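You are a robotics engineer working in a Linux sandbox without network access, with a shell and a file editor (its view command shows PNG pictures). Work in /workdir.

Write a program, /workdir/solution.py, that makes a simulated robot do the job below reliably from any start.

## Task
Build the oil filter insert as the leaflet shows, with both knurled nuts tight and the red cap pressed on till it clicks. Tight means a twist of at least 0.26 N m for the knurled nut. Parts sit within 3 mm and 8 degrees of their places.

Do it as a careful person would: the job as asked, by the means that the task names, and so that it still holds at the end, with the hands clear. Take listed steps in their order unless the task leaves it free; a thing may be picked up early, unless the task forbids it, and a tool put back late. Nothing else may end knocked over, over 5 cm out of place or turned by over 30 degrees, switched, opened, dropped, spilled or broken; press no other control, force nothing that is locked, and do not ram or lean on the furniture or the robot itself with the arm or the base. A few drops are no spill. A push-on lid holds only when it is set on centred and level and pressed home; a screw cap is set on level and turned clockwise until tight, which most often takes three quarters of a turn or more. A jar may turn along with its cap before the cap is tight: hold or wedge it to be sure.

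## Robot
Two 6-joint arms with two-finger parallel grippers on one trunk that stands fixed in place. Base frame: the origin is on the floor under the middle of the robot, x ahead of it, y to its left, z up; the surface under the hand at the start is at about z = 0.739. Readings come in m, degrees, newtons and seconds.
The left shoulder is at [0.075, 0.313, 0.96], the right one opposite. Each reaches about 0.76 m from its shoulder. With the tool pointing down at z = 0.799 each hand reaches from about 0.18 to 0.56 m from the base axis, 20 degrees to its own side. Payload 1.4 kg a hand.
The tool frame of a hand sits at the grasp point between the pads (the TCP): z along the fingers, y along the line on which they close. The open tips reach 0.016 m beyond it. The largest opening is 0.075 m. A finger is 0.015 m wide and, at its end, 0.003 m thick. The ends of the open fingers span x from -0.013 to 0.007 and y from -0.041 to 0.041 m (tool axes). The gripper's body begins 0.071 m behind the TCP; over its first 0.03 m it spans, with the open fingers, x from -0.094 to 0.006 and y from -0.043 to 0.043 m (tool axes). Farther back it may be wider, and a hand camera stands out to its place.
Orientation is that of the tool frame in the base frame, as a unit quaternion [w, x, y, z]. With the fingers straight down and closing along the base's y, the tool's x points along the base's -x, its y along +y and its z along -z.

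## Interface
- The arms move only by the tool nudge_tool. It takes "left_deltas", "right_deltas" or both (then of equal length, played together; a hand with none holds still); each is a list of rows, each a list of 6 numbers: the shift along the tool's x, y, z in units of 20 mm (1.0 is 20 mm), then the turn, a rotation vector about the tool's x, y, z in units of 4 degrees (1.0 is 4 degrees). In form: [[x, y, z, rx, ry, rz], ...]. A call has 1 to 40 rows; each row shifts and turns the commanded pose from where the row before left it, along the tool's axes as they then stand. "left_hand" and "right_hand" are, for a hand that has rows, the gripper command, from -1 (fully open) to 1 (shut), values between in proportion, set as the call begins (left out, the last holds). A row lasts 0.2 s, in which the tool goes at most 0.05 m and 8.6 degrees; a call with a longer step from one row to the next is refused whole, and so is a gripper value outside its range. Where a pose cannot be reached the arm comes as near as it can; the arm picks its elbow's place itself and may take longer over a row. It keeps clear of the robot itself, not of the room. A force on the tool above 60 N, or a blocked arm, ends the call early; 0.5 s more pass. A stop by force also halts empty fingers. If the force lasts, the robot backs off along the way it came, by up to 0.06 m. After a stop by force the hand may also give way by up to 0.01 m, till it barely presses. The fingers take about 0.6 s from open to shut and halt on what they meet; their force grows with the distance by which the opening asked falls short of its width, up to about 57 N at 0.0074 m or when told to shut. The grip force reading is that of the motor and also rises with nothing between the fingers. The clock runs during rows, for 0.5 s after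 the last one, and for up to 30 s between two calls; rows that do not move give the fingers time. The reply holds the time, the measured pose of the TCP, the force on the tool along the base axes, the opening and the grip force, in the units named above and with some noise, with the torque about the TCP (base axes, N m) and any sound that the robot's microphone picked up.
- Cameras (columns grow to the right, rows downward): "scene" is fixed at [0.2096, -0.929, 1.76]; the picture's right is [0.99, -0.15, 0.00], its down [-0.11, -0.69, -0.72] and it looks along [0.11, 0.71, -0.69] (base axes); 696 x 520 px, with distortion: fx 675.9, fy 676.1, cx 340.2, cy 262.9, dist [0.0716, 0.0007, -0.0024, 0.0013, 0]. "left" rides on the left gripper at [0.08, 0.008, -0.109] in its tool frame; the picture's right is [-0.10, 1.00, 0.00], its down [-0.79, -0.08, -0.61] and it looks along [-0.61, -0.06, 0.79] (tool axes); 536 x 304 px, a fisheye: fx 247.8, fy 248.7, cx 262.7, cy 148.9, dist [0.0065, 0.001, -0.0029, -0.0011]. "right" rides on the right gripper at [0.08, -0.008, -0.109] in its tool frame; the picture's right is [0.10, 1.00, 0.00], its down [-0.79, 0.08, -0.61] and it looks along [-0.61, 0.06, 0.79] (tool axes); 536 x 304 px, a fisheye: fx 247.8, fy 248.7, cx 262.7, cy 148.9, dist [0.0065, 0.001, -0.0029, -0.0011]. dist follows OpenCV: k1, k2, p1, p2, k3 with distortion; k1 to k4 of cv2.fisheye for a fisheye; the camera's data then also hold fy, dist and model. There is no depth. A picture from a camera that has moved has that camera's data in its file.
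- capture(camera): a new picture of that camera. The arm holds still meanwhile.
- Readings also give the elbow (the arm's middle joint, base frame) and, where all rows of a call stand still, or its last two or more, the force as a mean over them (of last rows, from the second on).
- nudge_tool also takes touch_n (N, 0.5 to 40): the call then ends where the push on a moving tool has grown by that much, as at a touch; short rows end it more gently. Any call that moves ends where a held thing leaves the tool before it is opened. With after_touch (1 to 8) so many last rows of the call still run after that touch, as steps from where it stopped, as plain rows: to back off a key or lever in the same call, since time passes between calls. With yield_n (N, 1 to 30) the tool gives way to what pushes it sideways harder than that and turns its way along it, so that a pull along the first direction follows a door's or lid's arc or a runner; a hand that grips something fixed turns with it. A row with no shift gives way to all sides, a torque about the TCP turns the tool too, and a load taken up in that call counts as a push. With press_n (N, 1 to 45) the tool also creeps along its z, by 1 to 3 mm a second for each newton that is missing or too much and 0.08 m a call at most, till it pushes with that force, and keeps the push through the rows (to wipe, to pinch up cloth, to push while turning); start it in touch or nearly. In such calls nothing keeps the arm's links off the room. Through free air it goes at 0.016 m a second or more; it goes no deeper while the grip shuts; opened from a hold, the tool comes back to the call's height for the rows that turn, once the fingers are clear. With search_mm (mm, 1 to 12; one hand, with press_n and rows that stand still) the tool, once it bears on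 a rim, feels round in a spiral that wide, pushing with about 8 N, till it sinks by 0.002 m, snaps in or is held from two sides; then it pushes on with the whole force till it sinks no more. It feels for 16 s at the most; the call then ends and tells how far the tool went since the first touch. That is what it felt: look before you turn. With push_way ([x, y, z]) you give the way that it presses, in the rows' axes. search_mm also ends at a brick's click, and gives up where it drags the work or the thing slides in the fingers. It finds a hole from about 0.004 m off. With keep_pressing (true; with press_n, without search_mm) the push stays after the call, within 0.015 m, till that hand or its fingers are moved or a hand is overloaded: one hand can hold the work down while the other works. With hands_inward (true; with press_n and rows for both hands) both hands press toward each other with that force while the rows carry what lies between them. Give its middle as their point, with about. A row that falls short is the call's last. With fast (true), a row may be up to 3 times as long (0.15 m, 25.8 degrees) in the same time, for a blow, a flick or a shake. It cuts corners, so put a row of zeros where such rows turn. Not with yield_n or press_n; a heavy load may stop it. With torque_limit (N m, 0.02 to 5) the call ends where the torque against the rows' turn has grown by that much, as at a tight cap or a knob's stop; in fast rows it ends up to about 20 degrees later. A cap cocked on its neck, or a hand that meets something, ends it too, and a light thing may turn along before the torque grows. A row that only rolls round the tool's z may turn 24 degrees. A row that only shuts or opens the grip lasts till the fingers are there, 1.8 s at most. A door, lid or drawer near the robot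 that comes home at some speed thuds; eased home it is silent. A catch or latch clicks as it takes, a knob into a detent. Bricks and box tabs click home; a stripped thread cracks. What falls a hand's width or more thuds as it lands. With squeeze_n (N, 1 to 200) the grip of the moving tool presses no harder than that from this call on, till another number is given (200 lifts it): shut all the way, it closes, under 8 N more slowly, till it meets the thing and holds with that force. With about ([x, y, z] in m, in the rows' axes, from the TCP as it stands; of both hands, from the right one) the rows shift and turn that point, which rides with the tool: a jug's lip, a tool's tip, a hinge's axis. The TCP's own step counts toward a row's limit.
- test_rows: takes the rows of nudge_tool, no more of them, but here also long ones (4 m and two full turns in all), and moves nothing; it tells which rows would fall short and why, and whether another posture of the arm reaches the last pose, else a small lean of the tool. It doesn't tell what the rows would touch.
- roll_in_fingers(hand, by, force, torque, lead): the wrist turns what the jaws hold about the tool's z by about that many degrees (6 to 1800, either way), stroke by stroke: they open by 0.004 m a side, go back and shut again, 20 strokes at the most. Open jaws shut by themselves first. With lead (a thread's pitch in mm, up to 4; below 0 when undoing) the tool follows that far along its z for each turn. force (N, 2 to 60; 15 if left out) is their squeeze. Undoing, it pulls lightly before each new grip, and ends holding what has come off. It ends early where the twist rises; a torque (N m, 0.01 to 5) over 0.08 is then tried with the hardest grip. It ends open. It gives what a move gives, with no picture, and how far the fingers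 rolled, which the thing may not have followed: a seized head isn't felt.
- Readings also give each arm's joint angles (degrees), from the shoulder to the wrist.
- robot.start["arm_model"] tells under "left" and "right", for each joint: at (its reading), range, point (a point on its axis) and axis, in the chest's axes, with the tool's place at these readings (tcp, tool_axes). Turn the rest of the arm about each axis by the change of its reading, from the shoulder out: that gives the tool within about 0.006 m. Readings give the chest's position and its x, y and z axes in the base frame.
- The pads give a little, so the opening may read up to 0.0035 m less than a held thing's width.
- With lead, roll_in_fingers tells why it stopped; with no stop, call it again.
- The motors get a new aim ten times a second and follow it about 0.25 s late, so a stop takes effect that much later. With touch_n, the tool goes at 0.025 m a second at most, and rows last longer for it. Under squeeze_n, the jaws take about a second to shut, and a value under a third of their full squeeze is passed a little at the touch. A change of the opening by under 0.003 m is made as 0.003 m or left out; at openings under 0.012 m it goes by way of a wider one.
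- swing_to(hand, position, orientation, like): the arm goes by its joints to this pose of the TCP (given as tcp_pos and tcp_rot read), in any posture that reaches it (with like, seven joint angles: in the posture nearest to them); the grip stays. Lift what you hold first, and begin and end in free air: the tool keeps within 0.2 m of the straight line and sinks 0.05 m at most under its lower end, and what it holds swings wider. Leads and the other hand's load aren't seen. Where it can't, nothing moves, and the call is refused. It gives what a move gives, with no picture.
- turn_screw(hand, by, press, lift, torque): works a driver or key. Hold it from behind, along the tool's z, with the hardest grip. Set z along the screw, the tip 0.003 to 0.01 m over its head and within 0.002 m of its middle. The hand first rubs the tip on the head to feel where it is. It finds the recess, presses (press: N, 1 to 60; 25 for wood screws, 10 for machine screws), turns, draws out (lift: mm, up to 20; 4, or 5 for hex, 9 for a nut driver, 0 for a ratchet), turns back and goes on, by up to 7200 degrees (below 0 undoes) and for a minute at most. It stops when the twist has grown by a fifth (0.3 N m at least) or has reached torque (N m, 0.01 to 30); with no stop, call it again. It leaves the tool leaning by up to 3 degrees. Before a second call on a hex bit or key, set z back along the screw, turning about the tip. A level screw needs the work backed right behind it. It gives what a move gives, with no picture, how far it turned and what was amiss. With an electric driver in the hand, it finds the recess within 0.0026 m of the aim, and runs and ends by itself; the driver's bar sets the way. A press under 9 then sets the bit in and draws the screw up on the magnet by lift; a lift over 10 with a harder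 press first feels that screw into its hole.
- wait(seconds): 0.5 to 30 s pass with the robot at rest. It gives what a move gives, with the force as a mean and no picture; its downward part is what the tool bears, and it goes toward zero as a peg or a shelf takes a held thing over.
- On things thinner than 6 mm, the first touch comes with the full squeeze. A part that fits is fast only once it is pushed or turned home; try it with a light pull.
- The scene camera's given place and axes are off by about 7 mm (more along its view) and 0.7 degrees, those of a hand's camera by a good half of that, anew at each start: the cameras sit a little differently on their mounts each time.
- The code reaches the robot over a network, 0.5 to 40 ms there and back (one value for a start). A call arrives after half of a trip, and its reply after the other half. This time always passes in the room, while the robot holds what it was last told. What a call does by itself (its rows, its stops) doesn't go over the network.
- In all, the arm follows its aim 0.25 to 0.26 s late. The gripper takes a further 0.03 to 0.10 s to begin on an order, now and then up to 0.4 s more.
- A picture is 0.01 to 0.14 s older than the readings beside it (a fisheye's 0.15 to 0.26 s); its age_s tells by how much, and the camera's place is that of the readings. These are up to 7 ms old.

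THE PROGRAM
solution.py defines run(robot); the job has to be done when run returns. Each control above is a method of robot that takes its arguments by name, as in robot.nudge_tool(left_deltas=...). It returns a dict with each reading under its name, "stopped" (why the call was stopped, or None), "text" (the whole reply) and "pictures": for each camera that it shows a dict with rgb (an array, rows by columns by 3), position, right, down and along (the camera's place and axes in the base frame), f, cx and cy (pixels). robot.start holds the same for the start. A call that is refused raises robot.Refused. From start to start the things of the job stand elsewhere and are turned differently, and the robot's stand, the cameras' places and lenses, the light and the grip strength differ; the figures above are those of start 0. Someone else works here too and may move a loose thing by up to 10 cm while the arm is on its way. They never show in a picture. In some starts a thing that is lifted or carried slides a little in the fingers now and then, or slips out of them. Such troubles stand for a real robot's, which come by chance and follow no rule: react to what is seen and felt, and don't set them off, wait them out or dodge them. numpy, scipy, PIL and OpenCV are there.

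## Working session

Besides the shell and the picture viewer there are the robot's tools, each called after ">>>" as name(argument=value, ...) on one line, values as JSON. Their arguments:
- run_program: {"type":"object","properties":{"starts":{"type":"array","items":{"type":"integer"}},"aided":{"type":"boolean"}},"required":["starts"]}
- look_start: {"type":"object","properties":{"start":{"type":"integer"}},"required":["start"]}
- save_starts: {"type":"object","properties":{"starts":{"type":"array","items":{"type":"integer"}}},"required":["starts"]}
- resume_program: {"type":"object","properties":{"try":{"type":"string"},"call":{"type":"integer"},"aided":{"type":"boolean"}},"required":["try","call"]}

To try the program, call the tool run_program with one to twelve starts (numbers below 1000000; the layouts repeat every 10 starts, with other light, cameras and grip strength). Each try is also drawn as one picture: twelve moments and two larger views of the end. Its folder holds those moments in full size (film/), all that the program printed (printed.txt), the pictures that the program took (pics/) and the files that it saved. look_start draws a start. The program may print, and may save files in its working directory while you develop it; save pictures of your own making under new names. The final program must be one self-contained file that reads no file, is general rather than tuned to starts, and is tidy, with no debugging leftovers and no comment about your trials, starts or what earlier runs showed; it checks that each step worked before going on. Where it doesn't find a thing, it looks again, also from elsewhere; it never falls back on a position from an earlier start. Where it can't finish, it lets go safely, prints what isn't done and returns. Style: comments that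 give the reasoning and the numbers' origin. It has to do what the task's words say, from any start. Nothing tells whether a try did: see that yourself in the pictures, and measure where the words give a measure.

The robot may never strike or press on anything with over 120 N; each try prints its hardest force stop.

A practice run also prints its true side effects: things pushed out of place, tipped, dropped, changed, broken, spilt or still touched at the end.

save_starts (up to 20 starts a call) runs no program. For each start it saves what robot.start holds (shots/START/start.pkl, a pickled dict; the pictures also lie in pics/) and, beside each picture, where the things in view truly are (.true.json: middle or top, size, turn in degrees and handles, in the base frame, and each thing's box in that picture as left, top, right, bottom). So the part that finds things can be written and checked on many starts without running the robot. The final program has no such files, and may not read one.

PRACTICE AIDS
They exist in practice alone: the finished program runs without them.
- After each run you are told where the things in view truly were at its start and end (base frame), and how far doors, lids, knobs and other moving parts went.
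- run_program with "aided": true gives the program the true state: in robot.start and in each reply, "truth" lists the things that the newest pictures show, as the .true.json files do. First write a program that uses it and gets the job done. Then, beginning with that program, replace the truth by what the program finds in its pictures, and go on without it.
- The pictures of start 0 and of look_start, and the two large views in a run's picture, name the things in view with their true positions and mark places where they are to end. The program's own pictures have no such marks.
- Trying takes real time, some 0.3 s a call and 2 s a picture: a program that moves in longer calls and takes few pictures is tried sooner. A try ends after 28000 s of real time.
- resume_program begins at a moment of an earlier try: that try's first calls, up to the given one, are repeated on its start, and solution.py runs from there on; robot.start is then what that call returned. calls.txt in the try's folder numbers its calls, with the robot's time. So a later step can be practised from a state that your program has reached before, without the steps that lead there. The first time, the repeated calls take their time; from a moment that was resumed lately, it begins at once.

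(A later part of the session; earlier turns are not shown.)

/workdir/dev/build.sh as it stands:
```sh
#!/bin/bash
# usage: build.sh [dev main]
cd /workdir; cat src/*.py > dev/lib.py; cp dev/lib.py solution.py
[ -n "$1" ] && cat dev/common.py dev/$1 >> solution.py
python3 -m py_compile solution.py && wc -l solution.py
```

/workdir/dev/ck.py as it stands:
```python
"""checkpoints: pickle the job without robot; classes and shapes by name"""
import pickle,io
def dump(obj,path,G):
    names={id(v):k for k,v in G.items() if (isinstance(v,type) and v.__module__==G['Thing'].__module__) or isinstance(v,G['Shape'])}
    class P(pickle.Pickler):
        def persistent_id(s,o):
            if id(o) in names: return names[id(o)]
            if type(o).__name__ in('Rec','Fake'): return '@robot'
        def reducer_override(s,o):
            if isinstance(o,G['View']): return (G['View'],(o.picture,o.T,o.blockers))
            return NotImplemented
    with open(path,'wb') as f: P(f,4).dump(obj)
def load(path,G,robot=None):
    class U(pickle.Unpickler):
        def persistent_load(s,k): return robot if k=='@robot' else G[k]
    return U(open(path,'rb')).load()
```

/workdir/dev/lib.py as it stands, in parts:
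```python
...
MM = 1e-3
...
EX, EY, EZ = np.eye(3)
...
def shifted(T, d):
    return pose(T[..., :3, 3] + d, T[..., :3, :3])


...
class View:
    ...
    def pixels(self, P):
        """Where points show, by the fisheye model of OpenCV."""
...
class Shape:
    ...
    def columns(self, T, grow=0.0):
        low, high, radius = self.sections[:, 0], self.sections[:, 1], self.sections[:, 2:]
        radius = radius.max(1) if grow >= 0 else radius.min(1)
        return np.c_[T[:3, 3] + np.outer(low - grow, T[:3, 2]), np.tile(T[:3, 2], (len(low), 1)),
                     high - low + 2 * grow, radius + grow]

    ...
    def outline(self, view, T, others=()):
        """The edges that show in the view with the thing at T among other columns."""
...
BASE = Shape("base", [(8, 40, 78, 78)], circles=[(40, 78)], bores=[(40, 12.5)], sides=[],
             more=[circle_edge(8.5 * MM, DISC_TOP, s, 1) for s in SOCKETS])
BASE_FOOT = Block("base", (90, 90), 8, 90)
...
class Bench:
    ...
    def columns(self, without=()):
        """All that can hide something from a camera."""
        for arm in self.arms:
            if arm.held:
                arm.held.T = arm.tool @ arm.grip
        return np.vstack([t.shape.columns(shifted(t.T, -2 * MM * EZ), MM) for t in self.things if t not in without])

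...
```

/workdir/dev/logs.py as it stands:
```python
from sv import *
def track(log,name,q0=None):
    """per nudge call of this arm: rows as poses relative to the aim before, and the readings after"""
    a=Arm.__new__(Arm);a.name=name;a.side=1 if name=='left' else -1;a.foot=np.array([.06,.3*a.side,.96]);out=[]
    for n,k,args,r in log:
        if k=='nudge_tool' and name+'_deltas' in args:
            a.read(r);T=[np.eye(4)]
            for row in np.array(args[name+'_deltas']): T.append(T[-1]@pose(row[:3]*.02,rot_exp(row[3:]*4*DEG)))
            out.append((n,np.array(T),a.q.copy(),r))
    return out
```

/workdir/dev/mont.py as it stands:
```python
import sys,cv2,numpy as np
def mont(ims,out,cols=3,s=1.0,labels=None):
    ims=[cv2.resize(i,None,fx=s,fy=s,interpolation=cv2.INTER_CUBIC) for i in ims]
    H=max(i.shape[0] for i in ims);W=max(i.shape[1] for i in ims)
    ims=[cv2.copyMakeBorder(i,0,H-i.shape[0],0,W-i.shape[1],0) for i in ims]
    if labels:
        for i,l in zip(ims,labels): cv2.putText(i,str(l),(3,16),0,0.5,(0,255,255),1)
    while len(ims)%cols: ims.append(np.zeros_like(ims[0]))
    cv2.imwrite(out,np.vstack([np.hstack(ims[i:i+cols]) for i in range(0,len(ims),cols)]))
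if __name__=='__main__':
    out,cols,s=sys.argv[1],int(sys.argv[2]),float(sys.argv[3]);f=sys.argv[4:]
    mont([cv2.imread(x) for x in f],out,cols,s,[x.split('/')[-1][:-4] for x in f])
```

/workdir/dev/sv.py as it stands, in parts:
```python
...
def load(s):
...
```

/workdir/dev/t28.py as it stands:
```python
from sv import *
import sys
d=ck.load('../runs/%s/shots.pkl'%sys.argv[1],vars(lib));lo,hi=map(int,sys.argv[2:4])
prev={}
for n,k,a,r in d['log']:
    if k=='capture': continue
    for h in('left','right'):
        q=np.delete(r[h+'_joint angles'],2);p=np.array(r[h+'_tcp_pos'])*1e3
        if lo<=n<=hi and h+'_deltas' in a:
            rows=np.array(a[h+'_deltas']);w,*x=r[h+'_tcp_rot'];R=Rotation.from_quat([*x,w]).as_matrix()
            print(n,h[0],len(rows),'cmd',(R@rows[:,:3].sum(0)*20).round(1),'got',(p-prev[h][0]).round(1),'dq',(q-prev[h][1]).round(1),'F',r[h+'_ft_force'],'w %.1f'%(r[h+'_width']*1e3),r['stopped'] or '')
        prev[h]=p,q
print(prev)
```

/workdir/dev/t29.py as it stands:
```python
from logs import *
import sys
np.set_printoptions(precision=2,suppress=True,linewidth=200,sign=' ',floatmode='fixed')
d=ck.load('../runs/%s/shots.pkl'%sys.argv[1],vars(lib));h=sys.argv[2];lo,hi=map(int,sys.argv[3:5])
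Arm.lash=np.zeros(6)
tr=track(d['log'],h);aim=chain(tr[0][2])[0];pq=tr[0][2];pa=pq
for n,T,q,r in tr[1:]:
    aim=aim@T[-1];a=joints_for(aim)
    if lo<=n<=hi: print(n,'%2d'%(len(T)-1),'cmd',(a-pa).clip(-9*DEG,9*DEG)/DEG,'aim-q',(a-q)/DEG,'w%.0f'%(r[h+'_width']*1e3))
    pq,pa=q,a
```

```bash
cd /workdir; for s in 0 1 7 8 9 2 3 5; do echo == $s; cat runs/017_start$s/log.txt | cut -c1-420; done
```

```text
== 0
102 bush l 20/36 seen 0.0,-0.1,0.8 79 at -0.2,-0.1,-1.0 grip -0.1,-0.8,-1.0 83 TROUBLE 112 the bush is held so that it cannot be set in
== 1
108 bush l 35/35 seen -0.4,0.7,1.3 78 at -1.4,0.6,-2.1 grip -0.2,-0.2,-0.8 78 TROUBLE 118 the bush is held so that it cannot be set in
== 7
105 bush l 20/36 seen 0.6,-0.6,0.9 86 at -0.5,2.0,-1.7 grip -0.7,-0.2,-0.1 77 TROUBLE 115 the bush is held so that it cannot be set in
== 8
105 bush l 20/36 seen -0.2,-0.1,1.3 75 at -0.4,-0.3,-0.9 grip 0.3,-0.5,-0.4 73 TROUBLE 115 the bush is held so that it cannot be set in
== 9
108 bush l 35/35 seen -0.5,-0.3,0.8 73 at -2.1,0.9,-1.8 grip -0.1,-0.1,-0.5 81 TROUBLE 118 the bush is held so that it cannot be set in
== 2
105 bush l 25/36 seen -0.0,-0.1,1.3 76 at 0.2,-0.5,0.1 grip -0.9,-0.1,1.0 73 regrip 0.9,0.0,-1.4 76 True hover 0.7,-0.4,21.9 in -0.9,-0.9,10.7 home -0.0,-0.5,-0.1 [-0.4, 0.9, 1.9]
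129 shaft l 55/50 seen 1.0,0.3,0.0 79 at 0.2,-0.7,-0.7 grip 16.4,-1.0,10.9 74 regrip -0.1,-0.1,0.3 74 True hover -0.7,0.0,26.9 in 0.2,-0.6,21.0 home 1.8,-1.7,-0.2 [-1.2, 0.8, 1.0]
153 candl l 40/79 seen -0.7,0.8,-0.0 82 at 0.3,0.2,-0.5 grip 0.6,-0.2,-0.4 70 regrip -0.1,-0.3,0.1 70 True hover -2.1,-0.2,16.6 in -0.7,-0.1,7.6 home 0.2,-0.3,0.0 [-0.7, 0.3, 2.2]
177 candl r 55/116 seen -0.4,1.2,-0.4 83 at 1.3,-0.1,1.1 grip -0.5,0.7,-0.3 90 regrip 1.0,0.3,-1.5 85 False hover 0.5,-0.8,17.4 in 2.1,0.4,16.2 regrip 0.3,-0.1,-0.7 93 False hover -0.8,0.3,17.9 in 2.8,0.1,15.7 regrip -1.5,0.1,2.2 93 False hover -0.7,0.3,18.3 in 0.7,0.3,14.3 regrip 0.4,0.3,-1.4 91 False hover 0.1,0.3,18.8 in 0.5,0.5,14.0 TROUBLE 221 not in
== 3
99 bush l 20/36 seen -0.2,0.7,0.7 77 at -0.4,0.1,-0.4 TROUBLE 106 the fingers missed the bush
108 shaft l 55/50 seen 0.0,0.7,0.8 85 at 0.6,-0.7,-0.3 grip -0.1,-0.8,0.3 76 regrip -0.1,-0.0,-0.0 82 True hover 0.7,0.0,29.2 in -1.0,-0.1,18.1 home -0.0,-1.3,-4.2 [-0.3, 0.5, -0.4]
133 candl l 30/56 seen 0.0,-0.3,0.7 81 at 1.4,-0.8,0.2 grip 0.2,0.1,-1.2 70 regrip -0.4,-0.2,0.2 73 True hover -1.0,0.1,19.2 in -0.9,0.4,8.6 home -0.4,0.5,1.3 [0.2, 0.8, 4.4]
158 candl l 15/80 seen 0.2,-1.1,0.6 80 at 0.4,-1.6,-0.2 grip -0.1,1.4,-0.7 77 regrip 0.2,-0.6,0.2 80 True hover -0.9,0.0,17.3 in -0.5,-0.3,9.2 home 0.2,-0.6,0.3 [0.6, -0.7, 1.5]
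182 candl l 15/119 seen -0.0,-0.5,0.4 87 at 0.2,-0.1,-0.1 grip 0.1,-0.2,-0.8 87 regrip 0.5,-0.2,-0.1 81 True hover -1.1,-0.8,18.7 in -1.2,0.3,8.2 home 0.2,0.2,0.8 [4.1, -1.2, 4.9]
206 candl l 20/119 seen -0.0,-0.8,0.8 82 at -0.9,-0.1,0.0 grip 0.0,0.4,-0.1 84 regrip -0.1,-0.1,-0.2 84 False hover 0.2,-0.1,18.6 in -0.1,0.8,8.6 home 0.2,-0.5,0.5 [1.7, -0.3, 2.6]
230 candl l 35/56 seen -0.4,0.7,0.2 80 at 1.3,-1.3,1.1 grip 0.8,-0.2,-0.8 79 regrip -0.2,-0.0,0.4 66 True hover 0.6,-0.7,19.2 in -0.3,-0.4,8.9 home 0.4,0.8,0.1 [-2.4, 0.3, 6.8]
254 candl l 35/56 seen -0.7,1.0,0.2 84 at -0.9,-0.1,0.9 grip 0.9,-0.4,-0.8 83 regrip 0.1,-0.1,-0.1 72 True hover 0.1,-0.5,18.7 in -0.7,0.8,7.7 home -0.5,0.6,0.4 [-1.3, 1.9, 7.4]
278 candl r 35/56 seen -0.7,1.1,0.6 76 at 0.2,0.0,0.6 grip 0.4,-0.1,0.1 85 regrip 0.4,0.2,-0.2 68 True hover 1.4,0.4,19.7 in 0.2,-0.4,9.9 home 0.5,-0.1,0.0 [1.0, 1.5, 3.9]
303 candl r 65/55 seen -1.0,1.4,0.2 80 at 0.3,0.3,0.4 grip -0.4,0.1,1.6 91 regrip -0.3,0.0,1.0 80 True hover -0.1,0.6,18.3 in 1.8,0.9,11.6 home 1.2,1.6,-0.6 [-0.9, -2.6, 0.8]
327 tube l 15/85 seen -3.2,-3.6,-0.2 85 at 0.9,-0.3,0.3 grip -0.0,0.2,-0.3 74 regrip -0.2,-0.1,0.2 70 False hover -0.3,0.5,125.4 in 0.5,1.1,117.2 home 2.1,-0.1,-0.6 [0.8, 0.2, 2.4]
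353 tube l 25/84 seen -3.2,-3.3,-0.1 88 at 0.2,-0.7,-0.4 grip -0.2,0.5,-1.1 85 regrip -0.0,-0.3,0.1 82 False hover -0.0,-0.1,125.3 in -0.2,0.2,115.0 home 1.6,0.4,-0.1 [0.9, -0.8, 1.1]
378 top p r 40/23 seen 0.8,1.3,0.1 90 at -0.8,0.2,-0.8 grip 0.2,0.3,-0.1 86 regrip 0.1,-0.0,-0.1 85 False hover -0.2,0.2,52.2 in -0.5,0.2,39.8 home 0.5,1.8,1.8 [5.1, 4.6, 1.6]
== 5
102 bush l 25/36 seen -0.7,0.2,-0.1 71 at 0.1,-0.1,0.3 grip -2.3,-0.3,1.6 75 regrip 0.3,0.0,-0.4 81 True hover 0.2,-0.4,21.6 in -0.0,-0.7,10.0 home 0.8,-0.5,-0.6 [3.6, -3.1, 2.5]
126 shaft l 55/50 seen 1.7,0.3,-0.8 84 at 0.2,1.0,-0.2 grip -0.2,-0.2,1.8 78 regrip 1.4,0.0,-1.4 82 True hover -0.5,1.4,26.6 in -0.3,0.6,19.0 home 4.2,-0.5,2.4 [-1.3, 3.2, 0.7]
150 candl l 35/79 seen 0.5,-0.1,0.1 77 at -0.3,0.9,0.7 grip 0.2,-0.6,-0.3 69 regrip -0.4,0.0,0.0 70 True hover -0.3,-0.1,17.6 in -0.5,-0.5,6.3 home 0.4,-0.6,-0.3 [1.8, 0.3, 2.7]
175 candl r 65/55 seen -0.4,0.4,-0.1 82 at 0.8,-0.3,-0.3 grip -0.5,0.2,0.4 69 regrip -1.3,0.1,0.2 75 True hover -0.7,0.5,17.4 in -0.3,0.5,10.4 home 0.6,1.4,-0.3 [-2.6, -0.3, 1.3]
201 candl l 30/118 seen -1.2,-0.2,0.0 84 at -0.1,0.7,-0.4 grip -0.3,-1.0,0.1 84 regrip 0.1,-0.1,-0.3 80 True hover -1.0,0.7,18.1 in -0.9,0.1,7.5 home 0.0,-0.4,-0.1 [2.7, -1.2, 4.9]
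226 candl r 35/118 seen 0.7,0.9,0.0 87 at 0.2,0.2,-0.9 grip -0.7,0.0,0.6 89 regrip 0.0,0.2,0.2 84 False hover -1.0,-1.0,17.6 in -0.6,1.0,7.9 home 0.5,1.7,0.2 [3.7, 2.1, 4.6]
251 candl r 35/56 seen 1.7,1.0,-0.3 88 at 0.1,-2.0,0.4 grip 0.4,0.5,0.1 87 regrip 0.6,-0.3,-0.3 82 True hover 0.1,-1.5,17.1 in 0.0,-0.3,10.8 home -0.5,0.3,0.2 [0.1, 0.2, 3.0]
275 candl l 30/56 seen -0.4,-0.3,-0.3 88 at 0.2,0.2,0.2 grip 0.6,-0.4,0.2 86 regrip 0.3,-0.1,0.1 82 True hover -1.0,0.4,18.5 in 0.1,0.4,11.3 home 0.5,0.3,-0.4 [0.9, 0.1, 3.3]
301 candl r 35/56 seen 1.7,0.7,0.0 85 at -0.5,0.6,-0.5 grip 1.1,-0.1,-0.4 81 regrip 0.2,0.1,-0.3 74 True hover -1.4,0.3,17.9 in 4.5,4.1,16.1 regrip -0.1,-0.1,-0.1 74 True hover -0.9,0.3,17.3 in 4.3,4.1,16.0 regrip 0.1,-0.0,-0.2 69 True hover -0.5,-1.7,18.5 in 4.2,3.7,15.9 regrip 0.3,0.4,-0.5 70 True hover -0.5,0.4,18.8 in 3.0,2.3,16.2 TROUBLE 345 not in
```

```bash
cd /workdir/dev; python3 t28.py 017_start2 136 156 | head -20; python3 t28.py 017_start5 312 324| head -12; python3 t29.py 017_start5 right 312 324;  for s in 4 6; do cut -c1-220 ../runs/017_start$s/log.txt; done
```

```text
136 l 6 cmd [0. 0. 0.] got [1.6 0.4 0. ] dq [-0.1  0.3  0.  -0.8  0.1  0.4] F [-1.3, -0.7, 0.5] w 17.2 
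137 l 13 cmd [ 3.7  0.6 40.1] got [-5.1 -0.9 26.9] dq [ 0.1 -5.7 -0.6  7.8  0.6  0.1] F [1.3, -0.1, -3.9] w 17.0 
140 l 30 cmd [  72.2 -342.2   30.8] got [  48.6 -348.1   45.4] dq [ 52.1   9.9 -31.3  24.1  50.   40.2] F [0.6, -0.4, -0.2] w 17.0 
143 l 5 cmd [ 8.  -5.9 18.4] got [ 4.2 -3.   5.7] dq [ 0.2  0.  -0.4 -0.9  0.7  0.4] F [0.4, 0.0, -2.4] w 17.0 
144 l 4 cmd [ -3.    1.9 -11.1] got [-0.7  0.4 -3.2] dq [ 0.1  0.3  0.3 -0.4  0.3  0. ] F [-0.1, -0.1, -0.8] w 17.0 
145 l 4 cmd [ 3.1 -3.   3.5] got [ 1.1 -1.3 -0.7] dq [ 0.   0.3 -0.3 -0.1 -0.2  0. ] F [-2.1, 1.5, -1.4] w 17.0 
146 l 4 cmd [-1.1  1.5 -2.7] got [ 0.5 -0.6 -0.7] dq [-0.1  0.1  0.  -0.4 -0.2  0.1] F [0.0, -0.1, -1.7] w 17.0 
147 l 10 cmd [ 1.1  3.1 -9. ] got [ 1.6  1.2 -5.9] dq [-0.1  0.8  0.3 -1.1  0.1  0. ] F [-0.4, -0.1, -1.6] w 17.0 
148 l 12 cmd [ -1.4  -0.8 -24.9] got [  1.4  -0.6 -21.1] dq [ 0.   2.5  1.1 -4.   0.   0. ] F [-1.2, 0.8, 1.0] w 17.0 
149 l 4 cmd [ 3.8 -4.4 12.7] got [ 0.3 -0.7  1.1] dq [ 0.   0.  -0.5  0.7 -0.2 -0.2] F [-2.7, 1.3, -2.9] w 17.0 
150 l 4 cmd [0. 0. 0.] got [21.3 -2.2 39.4] dq [-0.4 -2.  -1.7 -3.   2.1 -0.6] F [-0.1, -0.3, -0.5] w 27.0 stopped in row 4 (left hand): the force on the tool passed its limit at 98 N (the readings are from after the stop); the commanded pose is now the measured one
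151 l 11 cmd [ 2.1  0.1 63.5] got [-0.8  0.9 56. ] dq [-0.1 -4.9 -5.9 11.6 -0.3  0. ] F [0.4, 0.1, -1.2] w 27.0 
154 l 25 cmd [-178.1  -72.6  -73.2] got [-125.2 -142.9  -81.8] dq [ 12.6   6.3  -2.    9.4 -29.1 -21.8] F [0.2, -0.1, 0.7] w 34.0 
{'left': (array([ 322.1,  478.3, 1029.6]), array([-32.6,  -1.5,  95.4,  62.6,  92.8,  -1.4])), 'right': (array([614.2,  46.8, 896. ]), array([30.7, 53.6, 61.4,  9.1, 84.1, -1.6]))}
313 r 20 cmd [ 83.  187.3  15.9] got [107.  174.4  16.3] dq [ 11.2  31.5 -51.4  17.3  -1.1  -1.4] F [-1.5, -0.9, 0.3] w 20.8 
316 r 4 cmd [1.1 2.2 5.7] got [1.9 1.9 1.4] dq [ 0.1  0.   0.  -0.7  0.1 -0.3] F [1.7, 0.9, 0.0] w 20.8 
317 r 4 cmd [-0.7 -1.2 -8.5] got [ 0.2  0.2 -3.6] dq [ 0.2  0.3  0.5 -0.9  0.4  0.1] F [0.5, 0.0, 0.7] w 20.8 
318 r 4 cmd [-1.   1.6 -0.7] got [-0.9  0.9 -0.9] dq [ 0.   0.1  0.  -0.1 -0.3  0.2] F [-1.2, -1.1, 0.1] w 20.8 
319 r 4 cmd [ 1.3 -1.3 -1.6] got [ 0.4 -0.9 -2.4] dq [-0.2  0.3  0.  -0.2 -0.4 -0.3] F [-1.6, -0.8, 0.0] w 20.8 
320 r 10 cmd [ 1.9 -1.8 -9.6] got [ 5.4  2.2 -1.9] dq [-0.1  0.3  0.7 -2.5  0.5  0.5] F [-1.2, 0.3, 2.3] w 20.8 
321 r 7 cmd [ 1.9  1.2 22.3] got [-3.6 -3.2  8.6] dq [-0.1 -1.1 -0.7  2.9 -0.1 -0.1] F [-0.1, -0.3, -1.8] w 20.8 
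324 r 4 cmd [-1.3  1.9  2.2] got [-0.5  1.6  2.3] dq [ 0.2 -0.1 -0.5  0.5 -0.3 -0.1] F [0.2, 0.8, -1.3] w 20.8 
{'left': (array([ 356.5,  459.9, 1045.3]), array([-28.5,  -1.3,  92.9,  59.9,  89.2,  -1.7])), 'right': (array([482.2,  40.3, 843.8]), array([38.5, 42. , 84.1, 16.2, 89.1,  1. ]))}
313 20 cmd [ 9.00  9.00 -9.00  9.00 -1.02 -1.45] aim-q [-0.17  0.45 -0.38 -0.70 -0.11 -0.29] w21
316  4 cmd [ 0.20 -0.78  0.56 -0.98  0.23 -0.18] aim-q [-0.05 -0.33  0.17 -0.96  0.07 -0.23] w21
317  4 cmd [ 0.02  0.88  0.25 -0.53  0.28  0.14] aim-q [-0.17  0.27 -0.05 -0.60 -0.09 -0.14] w21
318  4 cmd [-0.04  0.05  0.13 -0.28 -0.71  0.26] aim-q [-0.23  0.23  0.05 -0.79 -0.49 -0.10] w21
319  4 cmd [-0.18  0.14  0.21 -0.44 -0.09 -0.45] aim-q [-0.20  0.08  0.23 -1.06 -0.15 -0.26] w21
320 10 cmd [-0.13  0.89  0.88 -1.89  0.60  0.40] aim-q [-0.28  0.63  0.47 -0.40 -0.06 -0.30] w21
321  7 cmd [-0.05 -2.04 -1.59  2.96 -0.09  0.01] aim-q [-0.26 -0.30 -0.42 -0.36 -0.06 -0.26] w21
324  4 cmd [ 0.11 -0.05 -0.51  0.71 -0.47 -0.13] aim-q [-0.24 -0.29 -0.47 -0.17 -0.21 -0.26] w21
102 bush l 20/36 seen -1.6,0.5,0.5 75 at -0.6,-1.6,-1.0 grip -0.8,-0.2,0.5 71 regrip -0.2,-0.1,0.2 72 True hover 0.1,-0.6,19.4 in 0.4,-0.3,10.4 home 1.0,-0.9,-0.3 [0.9, -0.3, 2.2]
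126 shaft l 55/50 seen 0.7,0.4,-0.1 79 at -0.4,0.3,-0.6 grip 1.1,-0.3,-0.8 79 regrip -0.6,-0.2,0.5 75 True hover 0.4,1.4,28.2 in -0.1,-0.2,19.6 home 1.7,1.3,-0.4 [-1.5, 1.6, 2.1]
150 candl l 30/56 seen 0.5,-0.3,1.1 86 at -0.3,-0.2,0.1 grip 0.4,-0.5,0.2 72 regrip 0.5,-0.1,0.1 76 True hover 0.6,0.3,18.8 in 0.2,0.6,10.2 home 0.1,0.1,-0.3 [-2.9, 1.1, 1.4]
174 candl r 30/79 seen -1.2,-1.4,0.8 84 at 1.2,1.6,0.9 grip -0.8,1.0,0.2 73 regrip 0.3,-0.2,0.0 70 True hover -0.8,0.9,17.7 in -0.9,0.0,6.4 home -0.0,0.4,-0.5 [0.4, 0.0, 3.4]
201 candl l 25/119 seen 0.0,-1.1,0.7 87 at 0.6,0.6,0.6 grip 0.2,-0.9,-0.8 87 regrip -0.6,0.1,0.3 79 False hover 0.2,-0.6,19.5 in -0.4,-0.3,8.4 home 0.2,-0.1,0.2 [3.0, -2.5, 4.1]
226 candl r 20/119 seen -0.8,0.2,0.4 78 at -0.4,0.9,-0.1 grip -0.4,-0.4,0.1 76 regrip 0.6,0.4,-0.4 71 True hover -1.3,0.2,16.6 in -1.1,-0.8,6.8 home 0.2,-0.9,0.2 [3.2, 2.2, 4.3]
251 candl r 30/56 seen -1.1,-1.0,0.4 83 at 0.4,-0.4,-0.9 grip 0.4,0.8,-0.3 79 regrip 0.7,-0.2,-0.6 82 True hover 1.0,1.6,21.7 in 3.5,3.6,15.9 regrip 0.1,0.0,-0.1 80 True hover 0.6,0.3,20.8 in -0.8,-0.4,9.1 home -0.7,-0.3
283 candl l 40/56 seen -0.6,1.0,-0.0 77 at -0.2,-0.0,0.0 grip 0.4,-0.6,-0.3 76 regrip 0.1,0.0,-0.1 69 False hover 0.3,0.5,19.1 in -0.3,0.8,9.9 home -0.6,-0.3,-0.1 [-1.7, 1.4, 4.7]
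309 candl r 35/56 seen -0.0,0.0,0.3 76 at -0.2,-0.2,-1.1 grip -0.2,0.9,0.6 78 regrip 0.1,-0.4,-0.2 62 True hover -0.5,0.1,18.9 in 0.2,-1.1,9.5 home -0.1,0.6,-0.3 [-0.1, 0.2, 3.9]
334 candl r 65/55 seen -0.7,1.4,-0.4 82 at 1.3,0.1,2.5 grip -0.3,0.7,1.6 81 regrip -0.3,0.6,1.2 80 True hover 0.1,-0.1,18.0 in 1.9,1.3,12.4 home 2.5,2.0,-0.5 [-0.4, -1.5, 2.3]
358 tube l 30/84 seen -1.9,-0.4,-0.3 84 at -0.4,-0.7,-0.6 grip 0.4,-0.0,-1.0 84 regrip 0.1,-0.2,-0.2 84 False hover -0.7,0.2,124.3 in -0.9,0.4,113.8 home 0.7,-0.1,0.1 [-0.3, -0.1, 4.4]
384 tube l 40/84 seen -2.0,-0.7,0.0 82 at 0.7,0.6,-0.6 grip 0.6,-0.5,-1.4 79 regrip 0.1,0.1,-0.2 80 False hover -0.3,0.3,124.6 in -0.6,-0.1,115.5 home 1.5,-0.8,0.4 [-0.2, -1.0, 1.1]
409 top p r 25/25 seen 0.8,0.6,-0.7 86 at -0.4,0.0,-0.2 grip -0.1,0.6,-0.1 91 regrip 0.0,-0.0,-0.1 85 False hover 0.4,-0.1,49.8 in -0.3,0.7,42.9 home -0.8,1.0,0.7 [1.8, 1.1, 2.4]
105 bush r 30/35 seen 0.1,0.7,-0.1 79 at 1.5,0.9,0.7 grip -1.9,0.4,0.8 79 regrip 0.8,-0.2,-1.2 80 True hover 0.7,2.0,21.5 in 0.1,0.6,11.1 home 1.2,0.6,-0.8 [-3.0, -1.0, 0.9]
129 shaft l 55/50 seen -1.0,-0.6,1.0 85 at -0.0,-0.6,-0.2 grip -0.4,-0.4,0.7 77 regrip 0.1,-0.2,0.0 85 True hover -0.9,0.8,25.6 in -0.2,0.9,19.8 home 1.5,0.3,0.1 [0.2, -0.2, -0.3]
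154 candl l 50/116 seen -0.0,0.8,-0.2 78 at 0.2,1.1,0.3 grip -0.7,-1.8,0.4 83 regrip 0.2,-0.0,-0.0 82 False hover -0.1,0.5,18.0 in 0.0,0.1,11.5 home 1.3,-0.3,0.0 [0.3, 0.6, 1.6]
179 candl r 45/117 seen 0.5,1.4,0.4 76 at 0.6,0.9,-0.7 grip -0.9,-0.2,1.0 83 regrip 0.1,-0.3,-0.4 74 False hover -0.1,-0.3,16.5 in 0.9,-0.8,13.8 regrip -1.0,0.3,1.3 75 False hover 0.8,-0.0,19.3 in 0.5,0.3,8.7 home 1.6,1.
212 candl l 40/117 seen -0.3,-0.2,0.3 88 at -0.5,0.7,0.2 grip -1.0,-0.6,0.5 80 regrip 0.5,-0.2,-0.4 87 False hover 0.4,-0.5,18.1 in 0.5,0.1,8.6 home 1.6,-0.4,0.1 [1.9, -0.2, 2.8]
237 candl r 40/117 seen 0.2,1.5,0.6 84 at 0.5,0.1,0.1 grip -0.3,0.1,0.2 81 regrip -0.1,-0.0,-0.1 79 False hover -0.2,0.5,20.1 in 0.8,-0.0,12.7 regrip -0.1,0.2,-0.0 78 False hover -0.3,-0.3,18.9 in 0.3,-0.1,10.7 home 1.0,
270 candl r 35/56 seen -0.0,1.6,0.6 74 at 0.2,-0.0,0.1 grip 0.6,0.1,0.1 82 regrip 0.2,-0.0,-0.2 67 False hover 1.6,1.0,19.8 in -0.5,-0.7,9.0 home 0.2,0.1,-0.7 [-3.9, -2.6, 0.8]
294 candl l 35/56 seen -0.3,-0.0,0.6 88 at 1.2,-0.9,-0.0 grip 0.5,-0.4,-0.3 80 regrip 0.5,-0.1,-0.2 78 True hover -0.6,-0.6,16.9 in -1.3,0.6,10.7 home -0.1,0.2,0.1 [2.9, -2.0, 2.4]
319 candl r 40/56 seen -1.4,-0.3,0.1 79 at -0.3,1.2,-1.0 grip 0.7,0.3,0.1 78 regrip -0.6,-0.3,0.5 48 True hover 0.9,-0.4,18.4 in 1.1,0.4,10.4 home 1.4,0.1,-0.4 [0.4, 0.3, 2.5]
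345 candl r 65/55 seen -2.6,-1.2,-0.6 77 at 0.7,0.4,0.1 grip 0.1,0.4,1.0 76 regrip 0.1,0.0,-0.4 67 False hover -0.3,-0.2,19.8 in 0.0,0.8,8.9 home 1.1,1.5,-0.7 [-2.5, -2.5, 2.4]
369 tube l 65/50 seen -11.5,-2.4,0.4 99 at 0.5,-0.2,1.7 grip -0.3,-0.3,1.9 89 regrip 0.0,-0.1,-0.1 91 False hover -0.7,-0.7,124.0 in 0.8,-1.2,117.1 home 0.4,-1.1,-0.4 [-0.2, 2.2, 1.7]
395 tube l 55/98 seen -5.5,-4.5,-1.1 79 at -0.1,-0.4,0.8 grip 1.4,-0.1,-4.8 99 regrip 1.3,0.1,-1.8 99 False hover 1.2,1.6,124.0 in -1.1,0.8,114.6 home 4.9,-1.6,2.7 [1.3, -0.1, 0.1]
420 top p r 40/23 seen 0.1,1.8,-0.3 89 at -0.0,0.0,-0.4 grip -0.4,0.4,0.5 87 regrip -0.1,-0.0,0.1 86 False hover -0.7,-1.0,49.2 in -0.3,1.2,39.3 home -0.0,1.3,0.3 [3.8, 0.8, 3.2]
```

```bash
cd /workdir/dev; ls ../runs/017_start5/film ../runs/017_start2/film; python3 - <<'E'
import cv2,numpy as np
a=cv2.imread('../runs/017_start5/film.png')[600:];b=cv2.imread('../runs/017_start2/film.png')[600:]
cv2.imwrite('../tmp/m.png',np.vstack([a,b]))
E
```

```text
../runs/017_start2/film:
00_0s.png
01_27s.png
02_45s.png
03_69s.png
04_87s.png
05_116s.png
06_138s.png
07_184s.png
08_250s.png
09_316s.png
10_372s.png
11_454s.png

../runs/017_start5/film:
00_0s.png
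01_28s.png
02_54s.png
03_85s.png
04_113s.png
05_151s.png
06_189s.png
07_276s.png
08_345s.png
09_460s.png
10_582s.png
11_693s.png
```

View /workdir/tmp/m.png

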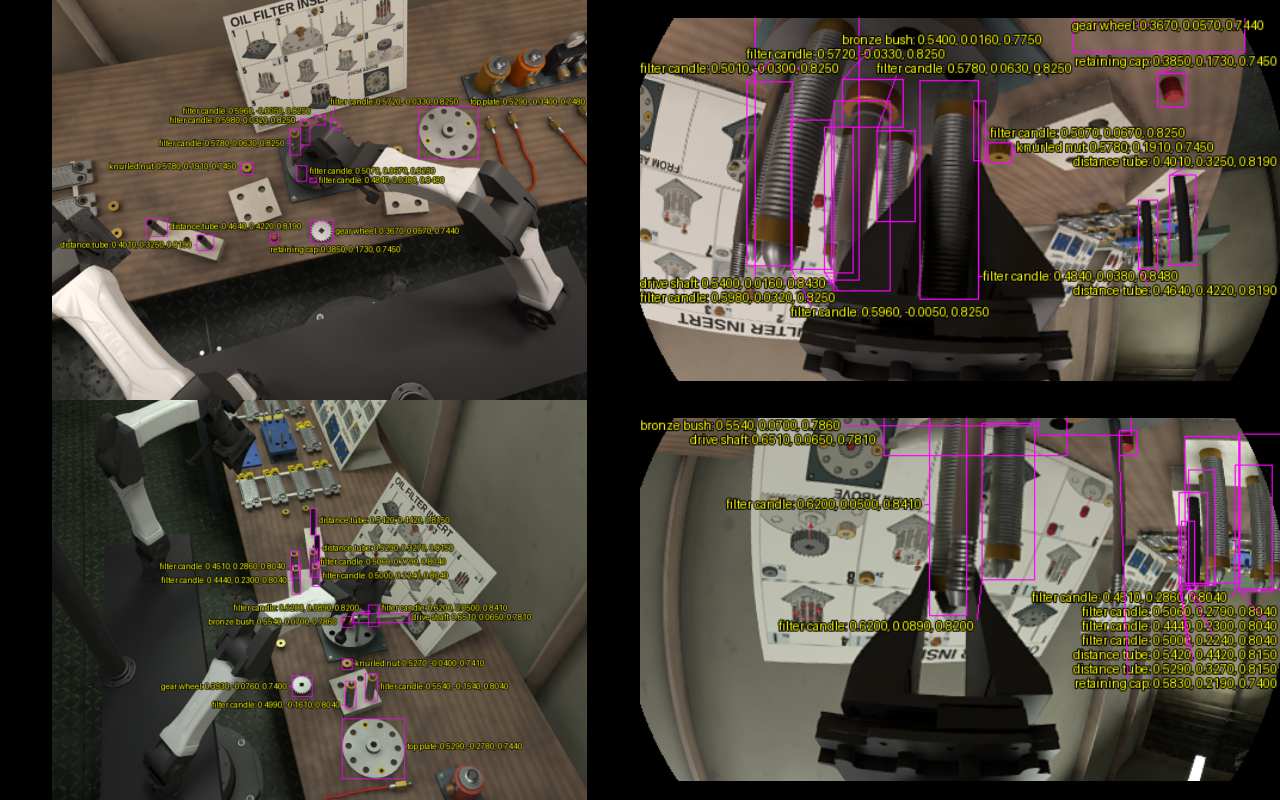

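```bash
cd /workdir/dev; cat > show.py <<'E'
"""show.py run n1 n2 ... : shots with overlays"""
from sv import *
import sys
d=ck.load('../runs/%s/shots.pkl'%sys.argv[1],vars(lib));ims=[];L=[]
print([s['n'] for s in d['shots']])
for s in d['shots']:
    if str(s['n']) in sys.argv[2:]:
        v=s['view'];v.T=s['T0'];TH=s['things']
        out=[sh.outline(v,T,np.vstack([a.columns(shifted(b,-2*MM*EZ),MM) for a,b in TH if b is not T and not (sh is BASE and a is BASE_FOOT)])) for sh,T in TH]
        im=cv2.resize(((v.picture['rgb'][...,::-1]/255.)**.7*255).astype(np.uint8),None,fx=1.8,fy=1.8,interpolation=cv2.INTER_CUBIC)
        for u in (v.pixels(np.vstack(out)[:,:3])+.5)*1.8-.5: cv2.circle(im,tuple((u*8).round().astype(int).tolist()),5,(0,255,0),-1,cv2.LINE_AA,3)
        ims.append(im);L.append(s['n'])
        if os.environ.get('TR'): print(s['n'],[(t['name'],t['centre'],t.get('yaw'),{k:x for k,x in t.items() if k not in('name','centre','yaw','box','size')}) for t in s['truth'] or [] if any(k in t['name'] for k in os.environ['TR'].split(','))])
if ims: mont(ims,'../tmp/m.png',2,labels=L)
E
TR=shaft,bush python3 show.py 017_start2 139 142 153 | cut -c1-700; grep -n "" ../runs/017_start2/calls.txt | sed -n '137p;147,152p' | cut -c1-200
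```

```text
[108, 115, 118, 129, 132, 139, 142, 153, 156, 163, 166, 177, 181, 188, 191, 199, 207, 215, 223]
139 [('bronze bush', [0.563, 0.068, 0.77], -159.0, {'tilt': 0, 'foot_top_z': [0.756, 0.785]}), ('drive shaft', [0.507, 0.423, 0.826], -100.0, {'tilt': 1, 'foot_top_z': [0.745, 0.907]})]
142 [('bronze bush', [0.563, 0.068, 0.77], -159.0, {'tilt': 0, 'foot_top_z': [0.756, 0.785]}), ('drive shaft', [0.559, 0.072, 0.865], -89.0, {'tilt': 4, 'foot_top_z': [0.784, 0.947]})]
153 [('bronze bush', [0.565, 0.068, 0.778], 121.0, {'tilt': 16, 'foot_top_z': [0.758, 0.799]}), ('drive shaft', [0.589, 0.069, 0.844], -21.0, {'tilt': 20, 'foot_top_z': [0.763, 0.925]})]
137:137 307.6 s nudge_tool
147:147 324.9 s nudge_tool
148:148 327.8 s nudge_tool
149:149 329.2 s nudge_tool
150:150 330.9 s nudge_tool
151:151 333.7 s nudge_tool
152:152 334.7 s wait
```

View /workdir/tmp/m.png

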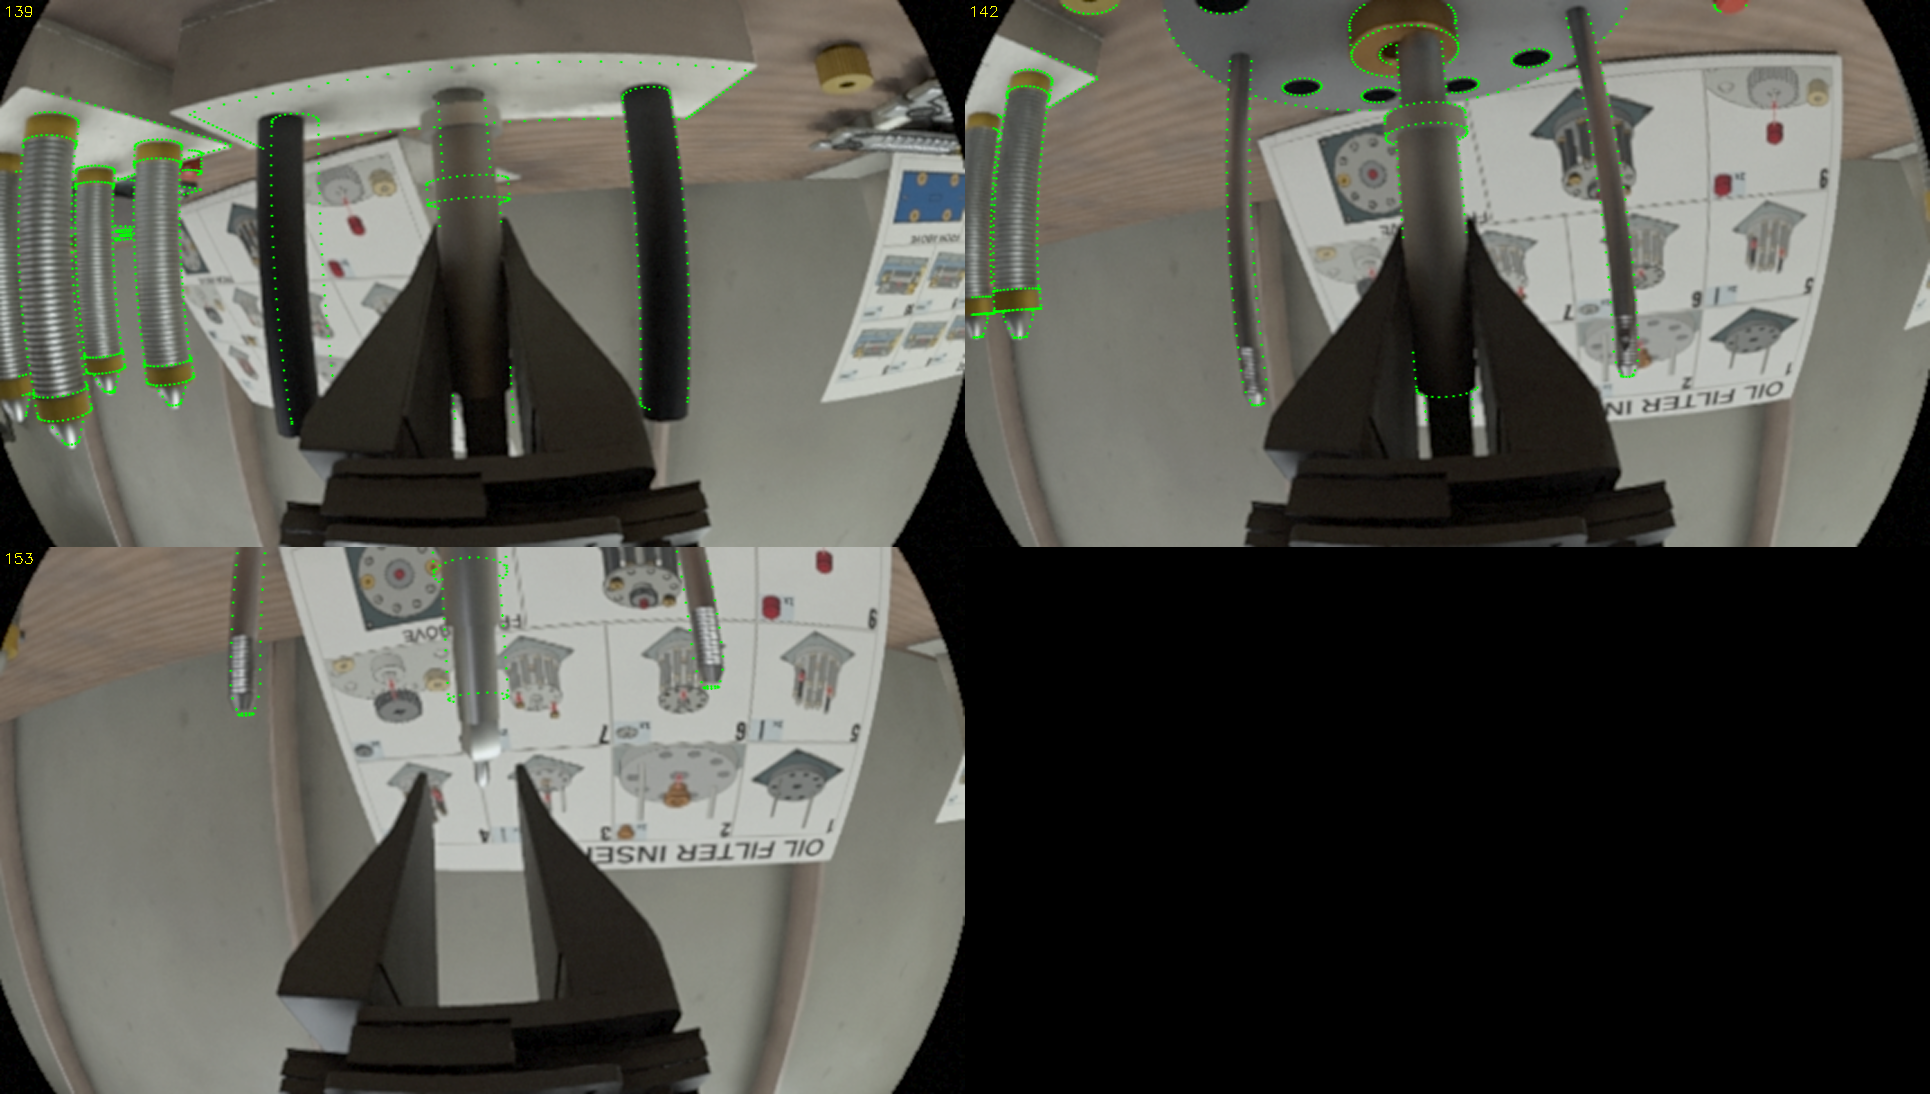

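```bash
cd /workdir; cat > dev/main_b.py <<'E'
def run(robot):
    def tr(tag):
        r=robot.capture(camera='scene');print(tag,[(t['name'][-5:],t['centre'],t.get('tilt'),t.get('yaw')) for t in r['truth'] if t['name'] in('bronze bush','drive shaft')])
    print({k:v for k,v in robot.start.items() if k.startswith('left')})
    tr('before')
    for k in range(3):
        r=robot.nudge_tool(left_deltas=[[0]*6]*(4 if k==0 else 1),left_hand=1-2*27/75);print(r['left_tcp_pos'],r['left_width'],r['stopped']);tr(k)
E
dev/build.sh main_b.py
```

```text
1473 solution.py
```

>>> resume_program(try="017_start2", call=149, aided=true)

```text
start 2: the program ran to its end; ended at 333 s after 7 calls; force stops 1, the hardest at 98 N; side effects: none; picture: runs/018_start2/film.png
truly, at the start (base frame, m): filter candle middle [0.449, 0.291, 0.804], turned -92.0 degrees; filter candle middle [0.505, 0.288, 0.804], turned -92.0 degrees; filter candle middle [0.447, 0.235, 0.804], turned -92.0 degrees; filter candle middle [0.503, 0.232, 0.804], turned -92.0 degrees; filter candle middle [0.492, -0.105, 0.804], turned -83.0 degrees; filter candle middle [0.548, -0.098, 0.804], turned -83.0 degrees; filter candle middle [0.5, -0.161, 0.804], turned -83.0 degrees; filter candle middle [0.555, -0.154, 0.804], turned -83.0 degrees; distance tube middle [0.525, 0.481, 0.815], turned -101.0 degrees; distance tube middle [0.504, 0.367, 0.815], turned -101.0 degrees; bronze bush middle [0.426, 0.449, 0.747], turned -129.0 degrees; drive shaft middle [0.514, 0.424, 0.819], turned -101.0 degrees; top plate middle [0.529, -0.278, 0.744], turned -88.0 degrees; gear wheel middle [0.393, -0.076, 0.74], turned 79.0 degrees; retaining cap middle [0.583, 0.219, 0.74], turned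 79.0 degrees; knurled nut middle [0.527, -0.04, 0.741], turned 82.0 degrees
truly, at the end (base frame, m): filter candle middle [0.451, 0.286, 0.804], turned -97.0 degrees; filter candle middle [0.506, 0.279, 0.804], turned -97.0 degrees; filter candle middle [0.444, 0.23, 0.804], turned -97.0 degrees; filter candle middle [0.5, 0.224, 0.804], turned -97.0 degrees; filter candle middle [0.492, -0.105, 0.804], turned -83.0 degrees; filter candle middle [0.548, -0.098, 0.804], turned -83.0 degrees; filter candle middle [0.5, -0.161, 0.804], turned -83.0 degrees; filter candle middle [0.555, -0.154, 0.804], turned -83.0 degrees; distance tube middle [0.542, 0.442, 0.815], turned -97.0 degrees; distance tube middle [0.529, 0.327, 0.815], turned -100.0 degrees; bronze bush middle [0.565, 0.068, 0.778], turned 121.0 degrees; drive shaft middle [0.589, 0.069, 0.844], turned -21.0 degrees; top plate middle [0.529, -0.278, 0.744], turned -88.0 degrees; gear wheel middle [0.393, -0.076, 0.74], turned 79.0 degrees; knurled nut middle [0.527, -0.04, 0.741], turned 82.0 degrees; knurled nut middle [0.364, 0.063, 0.741], turned -70.0 degrees
{'left_tcp_pos': [0.5688, 0.066, 0.8305], 'left_tcp_rot': [0.445, -0.022, 0.895, 0.034], 'left_ft_force': [-2.1, 2.1, -1.7], 'left_mean force': [-3.5, 2.24, -2.72], 'left_ft_torque': [-0.02, -0.02, 0.01], 'left_width': 0.017, 'left_finger_force': 59.8, 'left_joint angles': [31.5, 44.3, 0.0, 91.1, -2.0, 118.8, 21.6], 'left_elbow': [0.234, 0.1931, 1.1491], "left joints allow a turn about the tool's z of": [140.0, -90.0]}
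before [(' bush', [0.564, 0.067, 0.77], 0, -159.0), ('shaft', [0.566, 0.067, 0.84], 2, -88.0)]
[0.5904, 0.0638, 0.8699] 0.027 stopped in row 4 (left hand): the force on the tool passed its limit at 98 N (the readings are from after the stop); the commanded pose is now the measured one
0 [(' bush', [0.565, 0.068, 0.778], 16, 121.0), ('shaft', [0.589, 0.069, 0.844], 20, -21.0)]
[0.5901, 0.0635, 0.8696] 0.027 None
1 [(' bush', [0.565, 0.068, 0.778], 16, 121.0), ('shaft', [0.589, 0.069, 0.844], 20, -21.0)]
[0.5901, 0.0635, 0.8696] 0.027 None
2 [(' bush', [0.565, 0.068, 0.778], 16, 121.0), ('shaft', [0.589, 0.069, 0.844], 20, -21.0)]
```

```bash
cd /workdir; cat > dev/main_b.py <<'E'
def run(robot):
    def tr(tag):
        r=robot.capture(camera='scene');print(tag,[(t['name'][-5:],t['centre'],t.get('tilt'),t.get('yaw')) for t in r['truth'] if t['name'] in('bronze bush','drive shaft')])
    robot.wait(seconds=1.3)
    for k in range(4):
        r=robot.nudge_tool(left_deltas=[[0]*6]*(1+2*k),left_hand=1-2*27/75);print(r['left_tcp_pos'],r['left_width'],r['stopped']);tr(k)
E
dev/build.sh main_b.py
```

```text
1472 solution.py
```

>>> resume_program(try="017_start2", call=149, aided=true)

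```text
start 2: the program ran to its end; ended at 337 s after 9 calls; force stops 0; side effects: cf shaft is still touched; picture: runs/019_start2/film.png
truly, at the start (base frame, m): filter candle middle [0.449, 0.291, 0.804], turned -92.0 degrees; filter candle middle [0.505, 0.288, 0.804], turned -92.0 degrees; filter candle middle [0.447, 0.235, 0.804], turned -92.0 degrees; filter candle middle [0.503, 0.232, 0.804], turned -92.0 degrees; filter candle middle [0.492, -0.105, 0.804], turned -83.0 degrees; filter candle middle [0.548, -0.098, 0.804], turned -83.0 degrees; filter candle middle [0.5, -0.161, 0.804], turned -83.0 degrees; filter candle middle [0.555, -0.154, 0.804], turned -83.0 degrees; distance tube middle [0.525, 0.481, 0.815], turned -101.0 degrees; distance tube middle [0.504, 0.367, 0.815], turned -101.0 degrees; bronze bush middle [0.426, 0.449, 0.747], turned -129.0 degrees; drive shaft middle [0.514, 0.424, 0.819], turned -101.0 degrees; top plate middle [0.529, -0.278, 0.744], turned -88.0 degrees; gear wheel middle [0.393, -0.076, 0.74], turned 79.0 degrees; retaining cap middle [0.583, 0.219, 0.74], turned 79.0 degrees; knurled nut middle [0.527, -0.04, 0.741], turned 82.0 degrees
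truly, at the end (base frame, m): filter candle middle [0.506, 0.279, 0.804], turned -97.0 degrees; filter candle middle [0.444, 0.23, 0.804], turned -97.0 degrees; filter candle middle [0.492, -0.105, 0.804], turned -83.0 degrees; filter candle middle [0.548, -0.098, 0.804], turned -83.0 degrees; filter candle middle [0.5, -0.161, 0.804], turned -83.0 degrees; filter candle middle [0.555, -0.154, 0.804], turned -83.0 degrees; distance tube middle [0.542, 0.442, 0.815], turned -97.0 degrees; distance tube middle [0.529, 0.327, 0.815], turned -100.0 degrees; bronze bush middle [0.563, 0.067, 0.77], turned -159.0 degrees; drive shaft middle [0.563, 0.066, 0.839], turned -90.0 degrees; top plate middle [0.529, -0.278, 0.744], turned -88.0 degrees; gear wheel middle [0.393, -0.076, 0.74], turned 79.0 degrees; retaining cap middle [0.583, 0.219, 0.74], turned 79.0 degrees; knurled nut middle [0.527, -0.04, 0.741], turned 82.0 degrees; knurled nut middle [0.364, 0.063, 0.741], turned -70.0 degrees; candle holder middle [0.524, -0.13, 0.745], turned -83.0 degrees
[0.578, 0.0605, 0.8435] 0.0271 None
0 [(' bush', [0.563, 0.067, 0.77], 0, -159.0), ('shaft', [0.563, 0.066, 0.839], 1, -90.0)]
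[0.578, 0.0606, 0.8435] 0.0271 None
1 [(' bush', [0.563, 0.067, 0.77], 0, -159.0), ('shaft', [0.563, 0.066, 0.839], 1, -90.0)]
[0.578, 0.0606, 0.8435] 0.0271 None
2 [(' bush', [0.563, 0.067, 0.77], 0, -159.0), ('shaft', [0.563, 0.066, 0.839], 1, -90.0)]
[0.578, 0.0606, 0.8435] 0.0271 None
3 [(' bush', [0.563, 0.067, 0.77], 0, -159.0), ('shaft', [0.563, 0.066, 0.839], 1, -90.0)]
```

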